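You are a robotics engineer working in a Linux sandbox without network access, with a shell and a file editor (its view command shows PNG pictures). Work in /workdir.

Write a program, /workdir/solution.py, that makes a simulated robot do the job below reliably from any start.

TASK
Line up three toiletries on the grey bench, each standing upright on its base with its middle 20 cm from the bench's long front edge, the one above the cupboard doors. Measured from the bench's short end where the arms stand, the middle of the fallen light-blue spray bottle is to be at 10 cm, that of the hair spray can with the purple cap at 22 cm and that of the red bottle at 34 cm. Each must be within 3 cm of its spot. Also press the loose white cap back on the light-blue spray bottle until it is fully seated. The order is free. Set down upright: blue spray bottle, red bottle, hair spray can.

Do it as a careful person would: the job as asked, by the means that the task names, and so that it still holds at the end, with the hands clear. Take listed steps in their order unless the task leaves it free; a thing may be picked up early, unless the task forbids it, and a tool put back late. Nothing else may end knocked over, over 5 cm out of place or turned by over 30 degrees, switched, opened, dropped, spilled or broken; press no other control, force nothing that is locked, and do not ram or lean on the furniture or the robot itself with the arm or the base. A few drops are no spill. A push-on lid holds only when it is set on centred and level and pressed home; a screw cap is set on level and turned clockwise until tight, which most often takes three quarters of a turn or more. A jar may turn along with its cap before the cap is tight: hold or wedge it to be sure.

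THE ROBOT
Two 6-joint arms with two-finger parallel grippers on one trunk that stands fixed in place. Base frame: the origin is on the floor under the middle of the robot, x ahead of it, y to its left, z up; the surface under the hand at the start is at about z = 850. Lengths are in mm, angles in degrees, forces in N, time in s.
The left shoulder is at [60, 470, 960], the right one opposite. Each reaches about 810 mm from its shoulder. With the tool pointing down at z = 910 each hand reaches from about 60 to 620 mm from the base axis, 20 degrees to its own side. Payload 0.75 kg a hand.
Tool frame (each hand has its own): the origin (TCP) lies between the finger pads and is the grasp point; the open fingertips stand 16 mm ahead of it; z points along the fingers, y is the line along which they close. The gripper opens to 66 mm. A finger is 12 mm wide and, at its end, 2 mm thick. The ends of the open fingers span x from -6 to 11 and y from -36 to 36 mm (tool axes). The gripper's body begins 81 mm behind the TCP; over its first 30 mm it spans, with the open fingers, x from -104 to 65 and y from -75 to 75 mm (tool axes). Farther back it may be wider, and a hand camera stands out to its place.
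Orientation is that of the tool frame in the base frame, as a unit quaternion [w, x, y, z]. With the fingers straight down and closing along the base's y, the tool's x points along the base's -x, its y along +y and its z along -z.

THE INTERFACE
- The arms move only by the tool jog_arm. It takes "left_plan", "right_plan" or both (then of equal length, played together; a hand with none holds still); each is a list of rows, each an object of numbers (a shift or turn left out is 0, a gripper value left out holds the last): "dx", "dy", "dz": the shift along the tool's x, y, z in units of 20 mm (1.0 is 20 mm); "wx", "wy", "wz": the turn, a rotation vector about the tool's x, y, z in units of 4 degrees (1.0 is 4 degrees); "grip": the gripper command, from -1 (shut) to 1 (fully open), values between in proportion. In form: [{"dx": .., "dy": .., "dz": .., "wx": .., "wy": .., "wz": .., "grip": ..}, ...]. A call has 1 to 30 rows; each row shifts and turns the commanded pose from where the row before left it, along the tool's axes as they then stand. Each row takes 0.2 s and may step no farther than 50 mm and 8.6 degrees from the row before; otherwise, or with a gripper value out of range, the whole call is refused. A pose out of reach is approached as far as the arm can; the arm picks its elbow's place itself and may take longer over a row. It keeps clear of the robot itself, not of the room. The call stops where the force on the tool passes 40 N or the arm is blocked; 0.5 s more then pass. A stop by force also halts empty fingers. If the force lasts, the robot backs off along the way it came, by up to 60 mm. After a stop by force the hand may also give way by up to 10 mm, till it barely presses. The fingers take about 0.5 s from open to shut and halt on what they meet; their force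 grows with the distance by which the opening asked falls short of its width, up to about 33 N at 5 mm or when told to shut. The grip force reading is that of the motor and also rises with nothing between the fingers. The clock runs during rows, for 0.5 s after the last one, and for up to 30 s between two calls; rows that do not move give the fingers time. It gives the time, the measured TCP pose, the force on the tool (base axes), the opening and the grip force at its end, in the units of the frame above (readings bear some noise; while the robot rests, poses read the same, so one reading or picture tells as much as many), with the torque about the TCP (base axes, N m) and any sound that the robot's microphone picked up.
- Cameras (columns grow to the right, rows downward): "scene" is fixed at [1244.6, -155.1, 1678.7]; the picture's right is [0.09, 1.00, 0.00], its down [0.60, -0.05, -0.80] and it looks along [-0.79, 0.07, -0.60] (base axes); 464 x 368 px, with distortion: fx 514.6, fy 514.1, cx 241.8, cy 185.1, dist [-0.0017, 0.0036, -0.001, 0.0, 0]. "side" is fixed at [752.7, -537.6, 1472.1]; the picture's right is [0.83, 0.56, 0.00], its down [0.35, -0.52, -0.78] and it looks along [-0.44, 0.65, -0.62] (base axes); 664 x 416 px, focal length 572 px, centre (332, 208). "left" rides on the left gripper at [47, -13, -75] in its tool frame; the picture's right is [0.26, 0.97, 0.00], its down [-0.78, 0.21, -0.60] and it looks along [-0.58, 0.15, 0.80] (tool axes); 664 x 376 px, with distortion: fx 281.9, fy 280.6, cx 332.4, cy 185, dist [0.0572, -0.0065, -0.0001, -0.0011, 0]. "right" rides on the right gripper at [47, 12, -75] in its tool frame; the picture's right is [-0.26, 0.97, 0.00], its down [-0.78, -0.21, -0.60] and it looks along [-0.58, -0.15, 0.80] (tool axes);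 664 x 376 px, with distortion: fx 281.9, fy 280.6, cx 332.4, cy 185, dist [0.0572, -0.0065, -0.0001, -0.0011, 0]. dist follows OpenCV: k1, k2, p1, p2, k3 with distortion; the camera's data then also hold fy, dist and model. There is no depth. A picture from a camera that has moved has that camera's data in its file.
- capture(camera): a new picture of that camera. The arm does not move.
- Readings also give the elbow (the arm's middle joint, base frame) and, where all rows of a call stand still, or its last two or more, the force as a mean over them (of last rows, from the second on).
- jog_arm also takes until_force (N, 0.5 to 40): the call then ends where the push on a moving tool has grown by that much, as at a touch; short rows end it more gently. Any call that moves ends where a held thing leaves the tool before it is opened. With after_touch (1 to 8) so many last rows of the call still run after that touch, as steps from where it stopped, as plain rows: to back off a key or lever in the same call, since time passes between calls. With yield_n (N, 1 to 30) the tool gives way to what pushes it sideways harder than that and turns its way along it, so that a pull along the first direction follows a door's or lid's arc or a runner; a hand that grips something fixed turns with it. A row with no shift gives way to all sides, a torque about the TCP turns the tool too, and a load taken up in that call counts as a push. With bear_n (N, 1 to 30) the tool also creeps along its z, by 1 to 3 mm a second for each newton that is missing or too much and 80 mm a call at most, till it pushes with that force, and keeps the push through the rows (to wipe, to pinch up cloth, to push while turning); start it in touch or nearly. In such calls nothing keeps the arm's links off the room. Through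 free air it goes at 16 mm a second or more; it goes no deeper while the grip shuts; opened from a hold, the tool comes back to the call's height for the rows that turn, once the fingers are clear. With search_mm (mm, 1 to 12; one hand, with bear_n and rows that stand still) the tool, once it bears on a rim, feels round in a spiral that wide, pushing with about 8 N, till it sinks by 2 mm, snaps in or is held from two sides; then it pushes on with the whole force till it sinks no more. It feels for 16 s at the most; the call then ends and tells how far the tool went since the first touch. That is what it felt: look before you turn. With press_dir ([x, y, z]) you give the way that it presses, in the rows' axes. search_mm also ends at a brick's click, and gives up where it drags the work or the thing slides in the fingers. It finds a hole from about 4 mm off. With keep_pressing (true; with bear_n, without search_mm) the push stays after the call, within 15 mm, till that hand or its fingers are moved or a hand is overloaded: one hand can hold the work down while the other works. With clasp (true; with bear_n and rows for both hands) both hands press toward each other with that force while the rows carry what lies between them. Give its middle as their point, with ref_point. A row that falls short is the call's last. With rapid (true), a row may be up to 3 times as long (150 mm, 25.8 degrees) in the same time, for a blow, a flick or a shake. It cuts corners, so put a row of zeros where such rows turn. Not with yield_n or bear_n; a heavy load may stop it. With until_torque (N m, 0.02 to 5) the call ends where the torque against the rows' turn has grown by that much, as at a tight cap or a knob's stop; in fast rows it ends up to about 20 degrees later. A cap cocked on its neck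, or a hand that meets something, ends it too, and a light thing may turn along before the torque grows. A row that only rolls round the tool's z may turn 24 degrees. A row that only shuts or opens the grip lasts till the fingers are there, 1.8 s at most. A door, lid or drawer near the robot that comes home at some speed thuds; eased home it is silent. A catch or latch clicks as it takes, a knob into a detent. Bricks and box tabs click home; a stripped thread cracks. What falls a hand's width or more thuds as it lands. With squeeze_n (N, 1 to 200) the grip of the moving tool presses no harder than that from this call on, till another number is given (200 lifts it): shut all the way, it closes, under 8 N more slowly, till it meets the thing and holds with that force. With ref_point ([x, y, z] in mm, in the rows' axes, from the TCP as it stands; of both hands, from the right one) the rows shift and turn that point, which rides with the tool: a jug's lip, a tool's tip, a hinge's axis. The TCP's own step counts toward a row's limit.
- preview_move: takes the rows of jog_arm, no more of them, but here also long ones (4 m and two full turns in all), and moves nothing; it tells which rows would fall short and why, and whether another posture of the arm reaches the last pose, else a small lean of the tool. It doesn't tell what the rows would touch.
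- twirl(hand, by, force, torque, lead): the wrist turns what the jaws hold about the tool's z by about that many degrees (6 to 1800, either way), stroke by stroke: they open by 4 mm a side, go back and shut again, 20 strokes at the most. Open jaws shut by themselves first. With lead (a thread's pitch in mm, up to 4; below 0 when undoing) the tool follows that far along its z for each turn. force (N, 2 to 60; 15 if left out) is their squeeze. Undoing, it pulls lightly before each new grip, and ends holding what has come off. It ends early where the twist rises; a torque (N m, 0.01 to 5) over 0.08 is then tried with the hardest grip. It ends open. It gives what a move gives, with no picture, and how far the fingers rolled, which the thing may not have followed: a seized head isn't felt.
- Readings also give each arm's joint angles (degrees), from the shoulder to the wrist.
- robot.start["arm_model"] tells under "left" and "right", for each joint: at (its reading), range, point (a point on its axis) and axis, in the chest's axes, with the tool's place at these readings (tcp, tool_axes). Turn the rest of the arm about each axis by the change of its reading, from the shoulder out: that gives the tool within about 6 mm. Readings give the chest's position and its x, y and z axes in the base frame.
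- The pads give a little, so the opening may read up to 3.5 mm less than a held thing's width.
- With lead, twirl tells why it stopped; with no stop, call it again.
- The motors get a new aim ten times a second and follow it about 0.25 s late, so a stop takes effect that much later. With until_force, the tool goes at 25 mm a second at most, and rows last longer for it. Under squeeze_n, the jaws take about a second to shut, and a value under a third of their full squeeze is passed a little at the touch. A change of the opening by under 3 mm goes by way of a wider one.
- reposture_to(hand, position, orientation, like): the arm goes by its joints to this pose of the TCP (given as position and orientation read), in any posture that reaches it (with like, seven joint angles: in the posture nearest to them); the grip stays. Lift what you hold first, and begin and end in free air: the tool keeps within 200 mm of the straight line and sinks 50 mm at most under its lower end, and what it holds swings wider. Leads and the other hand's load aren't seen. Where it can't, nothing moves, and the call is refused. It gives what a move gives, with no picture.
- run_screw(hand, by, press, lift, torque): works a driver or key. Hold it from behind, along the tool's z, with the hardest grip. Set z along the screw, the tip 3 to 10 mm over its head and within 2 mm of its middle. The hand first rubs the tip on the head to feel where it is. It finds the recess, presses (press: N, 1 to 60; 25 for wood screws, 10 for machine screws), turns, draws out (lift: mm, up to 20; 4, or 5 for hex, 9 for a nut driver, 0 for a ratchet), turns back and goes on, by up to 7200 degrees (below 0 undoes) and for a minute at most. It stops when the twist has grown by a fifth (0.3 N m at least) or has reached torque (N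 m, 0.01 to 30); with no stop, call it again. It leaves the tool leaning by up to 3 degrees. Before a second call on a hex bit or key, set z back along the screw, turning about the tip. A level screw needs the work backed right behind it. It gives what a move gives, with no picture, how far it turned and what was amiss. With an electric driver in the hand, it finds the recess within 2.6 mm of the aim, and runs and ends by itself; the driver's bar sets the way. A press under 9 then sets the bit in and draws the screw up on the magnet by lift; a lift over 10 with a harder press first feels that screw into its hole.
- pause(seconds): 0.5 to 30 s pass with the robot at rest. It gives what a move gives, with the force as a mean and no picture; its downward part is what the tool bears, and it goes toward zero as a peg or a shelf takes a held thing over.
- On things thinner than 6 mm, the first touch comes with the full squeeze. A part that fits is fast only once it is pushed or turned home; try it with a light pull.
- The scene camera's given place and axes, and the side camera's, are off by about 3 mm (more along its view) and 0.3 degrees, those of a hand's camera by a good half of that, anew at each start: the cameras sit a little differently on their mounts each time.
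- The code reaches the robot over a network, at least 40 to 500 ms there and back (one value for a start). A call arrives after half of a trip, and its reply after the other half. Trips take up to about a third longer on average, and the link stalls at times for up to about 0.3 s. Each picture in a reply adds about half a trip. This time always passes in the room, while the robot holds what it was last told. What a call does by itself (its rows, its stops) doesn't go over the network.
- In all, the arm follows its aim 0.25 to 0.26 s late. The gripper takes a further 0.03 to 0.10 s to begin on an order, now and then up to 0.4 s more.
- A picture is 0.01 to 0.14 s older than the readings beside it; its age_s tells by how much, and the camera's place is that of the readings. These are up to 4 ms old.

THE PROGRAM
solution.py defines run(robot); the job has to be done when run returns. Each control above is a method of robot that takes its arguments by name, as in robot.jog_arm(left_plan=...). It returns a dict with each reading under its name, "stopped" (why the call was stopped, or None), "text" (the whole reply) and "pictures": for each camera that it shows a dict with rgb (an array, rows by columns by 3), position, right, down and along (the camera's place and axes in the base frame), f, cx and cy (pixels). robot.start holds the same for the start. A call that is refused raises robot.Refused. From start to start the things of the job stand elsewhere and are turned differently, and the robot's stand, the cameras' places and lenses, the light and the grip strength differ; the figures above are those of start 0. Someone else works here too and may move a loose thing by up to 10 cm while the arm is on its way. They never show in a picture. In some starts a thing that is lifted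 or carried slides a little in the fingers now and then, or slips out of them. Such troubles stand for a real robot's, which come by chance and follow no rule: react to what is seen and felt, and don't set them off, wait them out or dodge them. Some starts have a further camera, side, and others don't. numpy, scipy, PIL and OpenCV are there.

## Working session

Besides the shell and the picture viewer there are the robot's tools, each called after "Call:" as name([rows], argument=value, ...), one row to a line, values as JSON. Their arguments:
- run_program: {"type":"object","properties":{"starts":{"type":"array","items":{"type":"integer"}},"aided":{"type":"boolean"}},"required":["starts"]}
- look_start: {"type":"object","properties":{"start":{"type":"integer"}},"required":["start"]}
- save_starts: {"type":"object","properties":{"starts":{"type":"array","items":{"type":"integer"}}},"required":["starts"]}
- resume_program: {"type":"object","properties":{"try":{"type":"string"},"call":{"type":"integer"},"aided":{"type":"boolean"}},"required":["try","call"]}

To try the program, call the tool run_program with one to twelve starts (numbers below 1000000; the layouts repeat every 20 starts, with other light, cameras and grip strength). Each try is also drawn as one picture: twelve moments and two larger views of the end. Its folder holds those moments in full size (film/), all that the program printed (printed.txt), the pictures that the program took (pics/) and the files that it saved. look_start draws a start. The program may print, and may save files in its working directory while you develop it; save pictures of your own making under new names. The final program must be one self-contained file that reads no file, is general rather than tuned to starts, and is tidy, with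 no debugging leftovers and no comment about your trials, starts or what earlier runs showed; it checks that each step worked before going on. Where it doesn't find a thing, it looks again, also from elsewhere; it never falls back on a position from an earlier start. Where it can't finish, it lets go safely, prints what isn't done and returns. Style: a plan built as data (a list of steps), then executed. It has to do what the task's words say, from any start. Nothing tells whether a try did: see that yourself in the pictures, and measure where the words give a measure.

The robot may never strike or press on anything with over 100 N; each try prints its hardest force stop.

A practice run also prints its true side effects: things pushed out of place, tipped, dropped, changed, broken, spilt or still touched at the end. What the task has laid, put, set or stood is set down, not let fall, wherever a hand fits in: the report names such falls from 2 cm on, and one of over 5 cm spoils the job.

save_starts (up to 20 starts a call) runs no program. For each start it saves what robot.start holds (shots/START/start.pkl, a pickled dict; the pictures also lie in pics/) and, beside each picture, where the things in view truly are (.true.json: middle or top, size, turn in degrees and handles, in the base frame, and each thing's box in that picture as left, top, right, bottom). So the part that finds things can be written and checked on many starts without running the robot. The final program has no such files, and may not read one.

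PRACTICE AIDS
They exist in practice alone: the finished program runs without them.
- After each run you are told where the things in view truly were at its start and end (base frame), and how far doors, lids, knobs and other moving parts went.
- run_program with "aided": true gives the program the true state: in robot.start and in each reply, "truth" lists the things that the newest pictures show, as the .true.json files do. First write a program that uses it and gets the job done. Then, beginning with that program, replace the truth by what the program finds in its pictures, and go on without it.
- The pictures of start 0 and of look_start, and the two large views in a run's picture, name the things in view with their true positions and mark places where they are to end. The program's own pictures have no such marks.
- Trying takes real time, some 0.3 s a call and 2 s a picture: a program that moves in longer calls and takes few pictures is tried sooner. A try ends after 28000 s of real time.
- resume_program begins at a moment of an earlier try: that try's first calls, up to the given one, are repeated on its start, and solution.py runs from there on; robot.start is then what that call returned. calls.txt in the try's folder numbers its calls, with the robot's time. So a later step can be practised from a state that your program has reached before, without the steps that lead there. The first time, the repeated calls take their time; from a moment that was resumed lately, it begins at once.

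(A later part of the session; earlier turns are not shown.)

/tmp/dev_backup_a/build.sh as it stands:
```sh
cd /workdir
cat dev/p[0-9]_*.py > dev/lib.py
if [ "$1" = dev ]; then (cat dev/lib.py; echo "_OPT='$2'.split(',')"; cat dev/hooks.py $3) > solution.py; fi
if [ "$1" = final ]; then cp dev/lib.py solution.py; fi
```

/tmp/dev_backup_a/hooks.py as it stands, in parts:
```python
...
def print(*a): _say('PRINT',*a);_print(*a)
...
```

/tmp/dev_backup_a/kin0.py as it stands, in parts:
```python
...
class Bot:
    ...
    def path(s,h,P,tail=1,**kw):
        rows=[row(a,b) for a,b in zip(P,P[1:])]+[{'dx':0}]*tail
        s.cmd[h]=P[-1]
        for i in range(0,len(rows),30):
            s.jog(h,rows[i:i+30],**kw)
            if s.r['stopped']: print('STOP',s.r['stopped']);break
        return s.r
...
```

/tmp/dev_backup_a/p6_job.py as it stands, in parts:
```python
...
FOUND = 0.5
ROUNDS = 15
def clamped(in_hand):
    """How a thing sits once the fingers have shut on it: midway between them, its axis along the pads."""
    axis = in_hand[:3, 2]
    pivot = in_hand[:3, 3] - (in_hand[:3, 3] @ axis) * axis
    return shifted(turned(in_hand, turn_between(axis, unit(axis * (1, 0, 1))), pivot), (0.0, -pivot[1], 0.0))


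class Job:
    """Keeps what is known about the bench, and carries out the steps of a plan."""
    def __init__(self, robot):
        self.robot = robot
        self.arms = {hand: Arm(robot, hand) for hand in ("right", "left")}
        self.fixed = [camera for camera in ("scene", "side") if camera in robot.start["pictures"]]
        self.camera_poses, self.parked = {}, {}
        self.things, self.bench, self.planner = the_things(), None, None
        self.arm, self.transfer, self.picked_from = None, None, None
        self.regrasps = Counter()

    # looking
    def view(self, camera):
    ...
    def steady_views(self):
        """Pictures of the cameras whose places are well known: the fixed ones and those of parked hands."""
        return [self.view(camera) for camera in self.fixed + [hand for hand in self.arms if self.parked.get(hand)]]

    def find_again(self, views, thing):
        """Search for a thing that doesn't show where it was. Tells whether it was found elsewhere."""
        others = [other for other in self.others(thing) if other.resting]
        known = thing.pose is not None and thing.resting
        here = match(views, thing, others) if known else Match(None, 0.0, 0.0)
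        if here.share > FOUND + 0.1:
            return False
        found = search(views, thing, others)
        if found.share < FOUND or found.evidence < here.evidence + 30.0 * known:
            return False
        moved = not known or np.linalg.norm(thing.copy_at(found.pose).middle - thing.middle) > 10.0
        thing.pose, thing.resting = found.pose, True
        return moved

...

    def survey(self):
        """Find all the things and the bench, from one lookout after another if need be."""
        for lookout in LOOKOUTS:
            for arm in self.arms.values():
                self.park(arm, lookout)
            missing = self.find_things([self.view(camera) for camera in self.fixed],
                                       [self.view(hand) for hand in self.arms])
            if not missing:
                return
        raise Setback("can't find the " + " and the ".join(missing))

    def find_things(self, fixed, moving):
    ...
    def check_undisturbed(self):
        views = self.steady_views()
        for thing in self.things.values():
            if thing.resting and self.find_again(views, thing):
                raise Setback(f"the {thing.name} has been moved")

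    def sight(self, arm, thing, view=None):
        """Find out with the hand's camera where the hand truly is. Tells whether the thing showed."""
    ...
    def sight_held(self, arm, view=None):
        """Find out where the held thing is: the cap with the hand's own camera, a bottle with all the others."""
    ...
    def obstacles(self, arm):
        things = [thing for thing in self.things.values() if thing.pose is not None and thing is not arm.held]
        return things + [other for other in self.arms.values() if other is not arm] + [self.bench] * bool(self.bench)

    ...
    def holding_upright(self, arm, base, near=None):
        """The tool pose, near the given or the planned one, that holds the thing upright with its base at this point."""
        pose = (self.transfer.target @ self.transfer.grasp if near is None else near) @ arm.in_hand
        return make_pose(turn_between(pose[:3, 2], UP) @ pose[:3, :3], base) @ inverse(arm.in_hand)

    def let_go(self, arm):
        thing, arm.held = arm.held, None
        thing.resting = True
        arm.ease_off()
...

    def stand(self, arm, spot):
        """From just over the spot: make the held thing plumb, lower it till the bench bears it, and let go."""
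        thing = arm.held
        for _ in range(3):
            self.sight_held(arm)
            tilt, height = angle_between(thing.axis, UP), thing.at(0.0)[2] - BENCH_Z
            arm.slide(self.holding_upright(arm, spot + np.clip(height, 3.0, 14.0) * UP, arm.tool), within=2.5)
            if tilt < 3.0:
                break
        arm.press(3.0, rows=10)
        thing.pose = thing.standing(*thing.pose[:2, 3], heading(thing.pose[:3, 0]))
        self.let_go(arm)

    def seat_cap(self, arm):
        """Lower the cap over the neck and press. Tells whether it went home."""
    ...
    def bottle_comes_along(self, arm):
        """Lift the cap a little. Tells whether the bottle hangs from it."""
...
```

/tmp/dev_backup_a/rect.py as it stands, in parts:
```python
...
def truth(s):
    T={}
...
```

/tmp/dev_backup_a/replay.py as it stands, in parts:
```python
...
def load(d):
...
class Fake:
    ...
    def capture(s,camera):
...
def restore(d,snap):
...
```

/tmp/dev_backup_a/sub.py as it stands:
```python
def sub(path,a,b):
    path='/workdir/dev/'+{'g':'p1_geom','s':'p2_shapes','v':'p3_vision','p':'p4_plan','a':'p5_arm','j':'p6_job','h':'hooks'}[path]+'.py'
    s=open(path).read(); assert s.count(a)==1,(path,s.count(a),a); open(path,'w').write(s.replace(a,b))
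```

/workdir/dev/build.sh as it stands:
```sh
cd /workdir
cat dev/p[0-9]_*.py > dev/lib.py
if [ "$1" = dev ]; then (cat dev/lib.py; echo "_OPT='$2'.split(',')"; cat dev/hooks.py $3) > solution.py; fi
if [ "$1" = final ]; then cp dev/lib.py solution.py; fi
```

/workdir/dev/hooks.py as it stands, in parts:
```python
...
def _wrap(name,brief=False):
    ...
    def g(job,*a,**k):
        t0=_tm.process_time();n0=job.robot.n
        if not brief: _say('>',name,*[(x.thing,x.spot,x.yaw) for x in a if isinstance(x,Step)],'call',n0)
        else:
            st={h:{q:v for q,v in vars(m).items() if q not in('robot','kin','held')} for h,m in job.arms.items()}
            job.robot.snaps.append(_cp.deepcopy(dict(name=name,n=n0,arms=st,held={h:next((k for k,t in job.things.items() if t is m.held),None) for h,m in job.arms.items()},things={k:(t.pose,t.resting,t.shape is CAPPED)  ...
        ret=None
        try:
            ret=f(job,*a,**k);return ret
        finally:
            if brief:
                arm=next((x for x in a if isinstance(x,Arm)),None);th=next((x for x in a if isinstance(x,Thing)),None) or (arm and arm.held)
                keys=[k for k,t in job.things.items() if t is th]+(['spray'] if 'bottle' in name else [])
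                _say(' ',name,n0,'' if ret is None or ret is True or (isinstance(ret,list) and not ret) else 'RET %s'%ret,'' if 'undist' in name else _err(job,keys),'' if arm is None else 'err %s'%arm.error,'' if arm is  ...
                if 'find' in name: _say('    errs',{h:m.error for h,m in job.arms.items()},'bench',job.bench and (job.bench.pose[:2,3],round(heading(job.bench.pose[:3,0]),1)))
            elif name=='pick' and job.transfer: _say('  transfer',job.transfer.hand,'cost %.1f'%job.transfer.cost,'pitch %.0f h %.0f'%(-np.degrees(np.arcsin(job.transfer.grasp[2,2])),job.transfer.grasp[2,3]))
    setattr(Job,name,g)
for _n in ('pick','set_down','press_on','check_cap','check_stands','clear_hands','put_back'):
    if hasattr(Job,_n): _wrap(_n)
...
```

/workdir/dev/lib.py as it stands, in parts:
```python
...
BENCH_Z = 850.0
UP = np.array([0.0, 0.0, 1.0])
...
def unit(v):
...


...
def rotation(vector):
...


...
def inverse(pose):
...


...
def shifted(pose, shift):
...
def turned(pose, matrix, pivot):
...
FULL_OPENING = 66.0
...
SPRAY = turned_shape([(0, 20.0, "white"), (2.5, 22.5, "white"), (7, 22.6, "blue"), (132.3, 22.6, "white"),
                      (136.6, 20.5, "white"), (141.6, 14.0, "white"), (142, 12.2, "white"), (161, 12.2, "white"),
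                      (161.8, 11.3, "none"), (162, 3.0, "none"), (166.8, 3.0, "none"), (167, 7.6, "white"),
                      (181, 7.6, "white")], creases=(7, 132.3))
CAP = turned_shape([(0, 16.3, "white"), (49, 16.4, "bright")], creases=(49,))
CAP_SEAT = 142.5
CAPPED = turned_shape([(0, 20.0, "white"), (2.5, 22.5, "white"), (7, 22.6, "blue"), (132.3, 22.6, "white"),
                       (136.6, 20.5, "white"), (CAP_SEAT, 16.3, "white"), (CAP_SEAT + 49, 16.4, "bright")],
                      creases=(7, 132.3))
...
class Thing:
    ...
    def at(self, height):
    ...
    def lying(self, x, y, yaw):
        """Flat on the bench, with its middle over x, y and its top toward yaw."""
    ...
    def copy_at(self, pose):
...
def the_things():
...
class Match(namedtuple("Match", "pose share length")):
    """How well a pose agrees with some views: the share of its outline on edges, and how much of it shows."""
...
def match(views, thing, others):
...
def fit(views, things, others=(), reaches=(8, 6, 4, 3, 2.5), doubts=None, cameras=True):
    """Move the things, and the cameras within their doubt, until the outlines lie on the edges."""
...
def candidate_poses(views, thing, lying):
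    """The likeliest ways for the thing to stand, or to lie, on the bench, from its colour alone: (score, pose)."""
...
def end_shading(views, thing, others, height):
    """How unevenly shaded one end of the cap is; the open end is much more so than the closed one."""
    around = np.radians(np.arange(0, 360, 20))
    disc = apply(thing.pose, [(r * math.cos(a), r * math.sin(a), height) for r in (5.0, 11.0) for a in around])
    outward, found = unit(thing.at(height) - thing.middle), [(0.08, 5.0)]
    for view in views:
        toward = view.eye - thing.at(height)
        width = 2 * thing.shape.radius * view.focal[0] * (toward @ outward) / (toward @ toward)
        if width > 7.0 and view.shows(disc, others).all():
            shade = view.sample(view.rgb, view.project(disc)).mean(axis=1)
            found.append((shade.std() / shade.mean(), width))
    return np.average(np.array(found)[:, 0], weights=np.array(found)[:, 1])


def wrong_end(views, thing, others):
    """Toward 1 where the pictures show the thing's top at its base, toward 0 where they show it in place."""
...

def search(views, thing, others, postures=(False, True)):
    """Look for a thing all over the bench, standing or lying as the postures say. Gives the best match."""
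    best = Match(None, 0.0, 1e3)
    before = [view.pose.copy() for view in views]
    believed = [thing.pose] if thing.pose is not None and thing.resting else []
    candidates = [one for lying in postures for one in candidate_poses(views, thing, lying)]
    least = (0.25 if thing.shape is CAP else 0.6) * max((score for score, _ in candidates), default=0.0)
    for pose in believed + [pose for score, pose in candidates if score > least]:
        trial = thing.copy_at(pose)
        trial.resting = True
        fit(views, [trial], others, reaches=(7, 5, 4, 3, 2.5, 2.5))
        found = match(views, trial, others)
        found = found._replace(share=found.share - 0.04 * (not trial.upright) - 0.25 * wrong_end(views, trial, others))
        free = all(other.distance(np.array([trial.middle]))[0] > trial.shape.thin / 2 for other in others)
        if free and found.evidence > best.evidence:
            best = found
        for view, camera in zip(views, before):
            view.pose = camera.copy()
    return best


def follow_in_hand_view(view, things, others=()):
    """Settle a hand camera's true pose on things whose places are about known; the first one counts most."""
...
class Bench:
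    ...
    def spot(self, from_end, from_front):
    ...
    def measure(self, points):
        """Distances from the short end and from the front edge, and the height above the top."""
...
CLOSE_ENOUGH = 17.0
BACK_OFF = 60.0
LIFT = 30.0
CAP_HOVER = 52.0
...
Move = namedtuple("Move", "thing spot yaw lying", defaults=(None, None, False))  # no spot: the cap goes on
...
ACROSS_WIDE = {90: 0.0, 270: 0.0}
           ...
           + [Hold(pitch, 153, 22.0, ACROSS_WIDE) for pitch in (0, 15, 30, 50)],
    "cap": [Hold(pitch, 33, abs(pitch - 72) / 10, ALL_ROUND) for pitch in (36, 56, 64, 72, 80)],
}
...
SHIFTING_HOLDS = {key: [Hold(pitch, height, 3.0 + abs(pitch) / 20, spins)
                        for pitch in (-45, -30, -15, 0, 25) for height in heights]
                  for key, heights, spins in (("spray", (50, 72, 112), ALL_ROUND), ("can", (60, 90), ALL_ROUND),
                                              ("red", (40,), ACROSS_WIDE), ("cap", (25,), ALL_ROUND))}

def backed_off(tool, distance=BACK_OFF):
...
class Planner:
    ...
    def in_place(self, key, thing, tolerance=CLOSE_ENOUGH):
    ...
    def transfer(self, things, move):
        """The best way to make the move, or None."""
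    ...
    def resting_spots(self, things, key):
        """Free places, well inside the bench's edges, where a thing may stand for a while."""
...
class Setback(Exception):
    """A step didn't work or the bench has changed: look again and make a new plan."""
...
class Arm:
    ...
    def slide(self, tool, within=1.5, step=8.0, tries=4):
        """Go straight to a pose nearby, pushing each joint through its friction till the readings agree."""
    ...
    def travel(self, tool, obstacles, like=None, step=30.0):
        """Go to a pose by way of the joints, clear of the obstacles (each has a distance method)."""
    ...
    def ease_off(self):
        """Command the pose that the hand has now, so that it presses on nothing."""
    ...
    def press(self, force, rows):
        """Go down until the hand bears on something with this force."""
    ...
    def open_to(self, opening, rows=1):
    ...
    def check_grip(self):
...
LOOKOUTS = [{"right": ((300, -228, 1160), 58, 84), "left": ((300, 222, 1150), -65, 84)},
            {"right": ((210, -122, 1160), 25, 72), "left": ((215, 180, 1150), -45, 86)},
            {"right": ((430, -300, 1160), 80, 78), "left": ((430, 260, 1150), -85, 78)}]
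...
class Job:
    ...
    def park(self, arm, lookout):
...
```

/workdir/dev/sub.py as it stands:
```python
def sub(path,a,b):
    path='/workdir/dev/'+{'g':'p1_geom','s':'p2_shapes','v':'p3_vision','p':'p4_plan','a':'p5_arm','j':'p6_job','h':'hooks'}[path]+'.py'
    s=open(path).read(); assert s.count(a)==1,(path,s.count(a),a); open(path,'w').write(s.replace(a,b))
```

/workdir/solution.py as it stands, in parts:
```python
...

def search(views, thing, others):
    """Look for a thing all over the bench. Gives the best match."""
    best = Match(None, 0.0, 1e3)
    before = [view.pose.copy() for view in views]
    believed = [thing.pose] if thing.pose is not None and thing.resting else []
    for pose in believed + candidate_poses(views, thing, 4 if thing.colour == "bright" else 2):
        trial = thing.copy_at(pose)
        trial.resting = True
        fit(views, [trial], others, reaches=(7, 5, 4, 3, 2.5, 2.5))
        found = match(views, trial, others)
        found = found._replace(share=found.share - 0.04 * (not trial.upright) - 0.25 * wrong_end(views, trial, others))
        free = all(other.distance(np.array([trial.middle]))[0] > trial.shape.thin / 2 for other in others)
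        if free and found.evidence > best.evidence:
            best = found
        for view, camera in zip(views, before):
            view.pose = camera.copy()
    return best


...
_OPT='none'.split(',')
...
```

```bash
cd /workdir/dev && python - <<'E'
from sub import sub
sub('v','''def search(views, thing, others, postures=(False, True)):
    """Look for a thing all over the bench, standing or lying as the postures say. Gives the best match."""''','''def search(views, thing, others):
    """Look for a thing all over the bench, standing or lying. Gives the best match."""''')
sub('v','''[one for lying in postures for one in candidate_poses(views, thing, lying)]''','''candidate_poses(views, thing, lying=False) + candidate_poses(views, thing, lying=True)''')
sub('v','''        found = found._replace(share=found.share - 0.04 * (not trial.upright) - 0.25 * wrong_end(views, trial, others))
''','''        unlikely = 0.0 if trial.upright else 0.12 if thing.shape is CAP else 0.04
        found = found._replace(share=found.share - unlikely - 0.25 * wrong_end(views, trial, others))
''')
sub('v','[(0.08, 5.0)]','[(0.125, 5.0)]')
sub('v','if width > 7.0 and','if width > 5.0 and')
sub('p','for pitch in (36, 56, 64, 72, 80)]','for pitch in (30, 36, 45, 56, 64, 72, 80)]')
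sub('p','for pitch in (-45, -30, -15, 0, 25) for','for pitch in (-45, -30, -15, 0, 25, 45) for')
sub('p','("red", (40,), ACROSS_WIDE)','("red", (30, 153), ACROSS_WIDE)')
s=open('p6_job.py').read()
a=s.index('    def find_again(');b=s.index('    def survey(')
s=s[:a]+'''    def found_elsewhere(self, views, thing):
        """The new pose of a thing that doesn't show where it was, or None."""
        others = [other for other in self.others(thing) if other.resting]
        known = thing.pose is not None and thing.resting
        here = match(views, thing, others) if known else Match(None, 0.0, 0.0)
        if here.share > FOUND + 0.1:
            return None
        found = search(views, thing, others)
        if found.share < FOUND or found.evidence < here.evidence + 30.0 * known:
            return None
        return None if known and np.linalg.norm(thing.copy_at(found.pose).middle - thing.middle) < 10.0 else found.pose

    def glance(self):
        """Update the things' places without moving, so that the arms can keep clear of them."""
        views = self.steady_views()
        for thing in self.things.values():
            pose = self.found_elsewhere(views, thing)
            if pose is not None:
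                thing.pose, thing.resting = pose, True

'''+s[b:]
a=s.index('    # steps');
s=s[:a]+'''    def carry(self, arm, pose, posture):
        """Bring the held thing over this pose on the bench and set it down."""
        tool, standing = pose @ self.transfer.grasp, pose[2, 2] > 0.9
        if standing:
            tool = self.holding_upright(arm, pose[:3, 3], tool)
        arm.travel(shifted(tool, LIFT * UP), self.obstacles(arm), like=posture, step=22.0)
        if standing:
            self.stand(arm, pose[:3, 3])
        else:
            self.lay(arm)

    # steps

    def pick(self, move):
        thing = self.things[move.thing]
        self.transfer = self.planner.transfer(self.things, move)
        if self.transfer is None:
            raise Setback(f"no grasp on the {thing.name}")
        arm = self.arm = self.arms[self.transfer.hand]
        grasp = self.transfer.grasp
        self.parked[arm.hand] = None
        arm.travel(backed_off(thing.pose @ grasp, BACK_OFF + 8), self.obstacles(arm), like=self.transfer.posture)
        self.check_undisturbed()
        for distance, within in ((BACK_OFF - 14, 3.0), (0.0, 2.0)):
            if not self.sight(arm, thing):
                raise Setback(f"the {thing.name} isn't where it was")
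            arm.slide(backed_off(thing.pose @ grasp, distance), within)
        if self.sight(arm, thing):
            arm.slide(thing.pose @ grasp, within=3.0)
        arm.open_to(0.0, rows=2)
        self.picked_from = thing.pose
        arm.held, arm.in_hand, thing.resting = thing, clamped(inverse(arm.tool) @ thing.pose), False
        arm.check_grip()
        arm.slide(shifted(arm.tool, LIFT * UP), within=6.0)
        self.sight_held(arm)
        if thing.upright and arm.grip_height > grasp[2, 3] + 14.0:
            self.warn(f"the {thing.name} has slid in the fingers")

    def set_down(self, move):
        self.carry(self.arm, self.transfer.target, self.transfer.end_posture)

    def check_place(self, move):
        self.survey()
        thing = self.things[move.thing]
        if thing.upright == move.lying or np.linalg.norm((thing.middle - move.spot)[:2]) > CLOSE_ENOUGH:
            raise Setback(f"the {thing.name} isn't where it should be")

    def press_on(self, move):
        arm, bottle = self.arm, self.things["spray"]
        arm.travel(self.holding_upright(arm, bottle.at(CAP_SEAT + CAP_HOVER + 6)), self.obstacles(arm),
                   like=self.transfer.end_posture, step=22.0)
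        self.check_undisturbed()
        for _ in range(3):
            if self.seat_cap(arm) or self.bottle_comes_along(arm):
                arm.press(3.0, rows=10)
                self.let_go(arm)
                bottle.shape = CAPPED
                del self.things["cap"]
                return
            arm.slide(shifted(arm.tool, (bottle.at(CAP_SEAT + CAP_HOVER) - arm.held.at(0.0)) * UP), within=6.0)
        raise Setback("the cap doesn't snap on")

    def check_cap(self, move):
        views, bottle = self.survey(), self.things["spray"]
        bare = bottle.copy_at(bottle.pose)
        bare.shape = SPRAY
        if match(views, bare, self.others(bottle)).share > match(views, bottle, self.others(bottle)).share:
            bottle.shape, self.things["cap"] = SPRAY, the_things()["cap"]
            raise Setback("the cap hasn't stayed on the bottle")

    # after a setback

    def put_back(self, arm):
        """Set the held thing down: where it is if that is just over free bench, else where it came from."""
        thing = arm.held
        below = np.append(thing.pose[:2, 3], BENCH_Z)
        end, front, height = self.bench.measure(thing.at(0.0))
        room = min(other.distance(below + 20.0 * UP[None])[0] for other in self.others(thing)) - thing.shape.radius
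        try:
            if thing.upright and height < 2 * LIFT and min(end, front) > 25.0 and room > 8.0:
                self.stand(arm, below)
            else:
                self.carry(arm, self.picked_from, self.transfer.posture)
        finally:
            if arm.held:
                self.lay(arm)

    def clear_hands(self):
        """Leave both hands empty, open and drawn back from whatever they were at."""
        arm, self.arm = self.arm, None
        if arm and arm.held:
            self.put_back(arm)
        elif arm and not self.parked.get(arm.hand):
            arm.open_to(FULL_OPENING)
            arm.slide(backed_off(arm.tool, 40.0), within=15.0, step=12.0)
        self.glance()

    def left_to_do(self):
        return [thing.name for key, thing in self.things.items()
                if not (self.planner and thing.resting and thing.pose is not None and self.planner.in_place(key, thing))]


def run(robot):
    """Look, plan and carry the plan out; after a setback, empty the hands and begin again."""
    job = Job(robot)
    for rounds_left in reversed(range(ROUNDS)):
        try:
            job.clear_hands()
            job.survey()
            plan = job.planner.plan(job.things) if rounds_left > 1 else []
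            for step in plan:
                getattr(job, step.action)(step.move)
            if not plan or not job.left_to_do():
                break
        except (Setback, robot.Refused) as setback:
            print("Setback:", setback)
    print("Not done: " + ", ".join(job.left_to_do()) if job.left_to_do() else "Done.")
'''
open('p6_job.py','w').write(s)
sub('j','''            if thing.resting and self.find_again(views, thing):
                raise Setback(f"the {thing.name} has been moved")
''','''            if thing.resting and self.found_elsewhere(views, thing) is not None:
                self.warn(f"the {thing.name} has been moved")
''')
sub('j','''        self.regrasps = Counter()
''','''        self.warnings = Counter()

    def warn(self, message):
        """A setback that rests on partly hidden outlines; if it keeps coming up, the pictures mislead."""
        self.warnings[message] += 1
        if self.warnings[message] <= 2:
            raise Setback(message)
''')
sub('j','''"""Find all the things and the bench, from one lookout after another if need be."""''','''"""Find all the things and the bench, from one lookout after another if need be. Gives the views."""''')
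sub('j','''            missing = self.find_things([self.view(camera) for camera in self.fixed],
                                       [self.view(hand) for hand in self.arms])
            if not missing:
                return
''','''            fixed, moving = ([self.view(camera) for camera in cameras] for cameras in (self.fixed, self.arms))
            missing = self.find_things(fixed, moving)
            if not missing:
                return fixed + moving
''')
sub('j','''    def stand(self, arm, spot):''','''    def lay(self, arm):
        """Lower the held thing as it is till something bears it, and let go."""
        for _ in range(4):
            height = arm.reading[2, 3]
            arm.press(3.0, rows=20)
            if height - arm.reading[2, 3] < 45.0:
                break
        self.let_go(arm)

    def stand(self, arm, spot):''')
sub('h','''*[(x.thing,x.spot,x.yaw) for x in a if isinstance(x,Step)]''','''*[tuple(x) for x in a if isinstance(x,Move)]''')
sub('h',"'check_cap','check_stands',","'check_cap','check_place',")
E
bash build.sh; export OMP_NUM_THREADS=1; cat > t_capon.py <<'E'
import sys,glob;sys.path.insert(0,'/workdir/dev')
from replay import *
from multiprocessing import Pool
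def one(d):
    R=load(d);out=[]
    for s in R['snaps']:
        if s['name']!='find_things' or s['things']['spray'][0] is None or s['things']['spray'][0][2,2]<.9: continue
        job,_=restore(d,s);job.fixed=['scene'] if int(d[-1])%2 else job.fixed
        V=[job.view(c) for c in job.fixed],[job.view(h) for h in job.arms]
        b=job.things['spray'];true=b.shape is CAPPED
        th=[t for t in job.things.values() if t.pose is not None];b.shape=CAPPED
        fit(V[0],th)
        for v in V[1]: follow_in_hand_view(v,[t.copy_at(t.pose.copy()) for t in th])
        V=V[0]+V[1];fit(V,th)
        m=match(V,b,job.others(b)).share;b.shape=SPRAY;m2=match(V,b,job.others(b)).share
        out.append((true,m-m2))
    return out
if __name__=='__main__':
    ds=sorted(p.split('/')[-1] for a in sys.argv[1:] for p in glob.glob(f'/workdir/runs/{a}*'))
    with Pool(2) as P: r=np.array(sum(P.map(one,ds,1),[]))
    for k in(0,1): v=r[r[:,0]==k,1];print(k,len(v),np.percentile(v,[0,5,50,95,100])*100)
E
python t_capon.py 007 009 011
```

```text
0 49 [-22.5 -21.6 -15.8  -6.1  -0.7]
1 48 [11.4 12.3 13.6 16.9 19.9]
```

```bash
cd /workdir/dev && python - <<'E'
from sub import sub
sub('j','''        arm, self.arm = self.arm, None
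        if arm and arm.held:
            self.put_back(arm)
        elif arm and not self.parked.get(arm.hand):
            arm.open_to(FULL_OPENING)
            arm.slide(backed_off(arm.tool, 40.0), within=15.0, step=12.0)
        self.glance()
''','''        arm = self.arm
        if arm and arm.held:
            self.put_back(arm)
        elif arm and not self.parked.get(arm.hand):
            self.arm = None
            arm.open_to(FULL_OPENING)
            arm.slide(backed_off(arm.tool, 40.0), within=15.0, step=12.0)
        self.arm = None
        self.glance()
''')
E
cat > x_stage.py <<'E'

_normal=_run
def _stage(robot,what):
    job=Job(robot);job.clear_hands();job.survey();P=job.planner
    rng=np.random.default_rng(int(abs(job.things['red'].pose[0,3])*100))
    if what=='cap':
        mv=next(m for m in (Move('cap',s) for s in P.resting_spots(job.things,'cap')) if P.transfer(job.things,m))
        job.pick(mv);arm=job.arm
        arm.travel(job.holding_upright(arm,mv.spot+70*UP),job.obstacles(arm),like=job.transfer.end_posture)
        arm.slide(turned(arm.tool,rotation(arm.tool[:3,1]*-15),arm.tool[:3,3]),within=8)
        arm.held=None;arm.open_to(66,rows=8)
    if what in('can','red'):
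        t=job.things[what];mv=min((m for m in (Move(what,s) for s in P.resting_spots(job.things,what)) if P.transfer(job.things,m)),key=lambda m:P.transfer(job.things,m).cost)
        job.pick(mv);arm=job.arm
        ax=np.cross(UP,unit((job.bench.spot(200,120)-t.middle)*(1,1,0))) if what=='can' else t.pose[:3,0]*np.sign(t.pose[0,0])
        arm.slide(shifted(turned(arm.tool,rotation(ax*28),arm.tool[:3,3]),-20*UP),within=8)
        arm.held=None;arm.open_to(66,rows=8);arm.slide(backed_off(arm.tool,60),within=15)
    if what=='blue':
        for _ in range(300):
            mv=Move('spray',job.bench.spot(rng.uniform(200,260),rng.uniform(170,260)),rng.uniform(-30,60),True)
            t=P.transfer(job.things,mv)
            if t and t.cost<45: break
        job.pick(mv);job.set_down(mv)
    job.things={k:t for k,t in job.things.items() if k!=what}
    for a in job.arms.values(): job.park(a,LOOKOUTS[0]);a.ease_off()
    for k in range(len(robot.log)-1,0,-1):
        if robot.log[k][0]!='capture': robot.start=dict(robot.start,**{q:v for q,v in robot.log[k][2].items() if q.startswith(('left_','right_'))});break
    robot.capture(camera='scene');print('STAGED',what,robot.truth['spray' if what=='blue' else what])
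def _run(robot):
    what=_STAGE.get(int(round(robot.truth['red']['c'][0])))
    if what=='deaf': _OPT.append('deaf')
    elif what: _stage(robot,what)
    _normal(robot)
_STAGE={525:'cap',558:'cap',606:'deaf',566:'blue',559:'blue',602:'can',528:'can',464:'red'}
E
cd .. && bash dev/build.sh dev none dev/x_stage.py && python -c "import solution"
```

```text
(no output)
```

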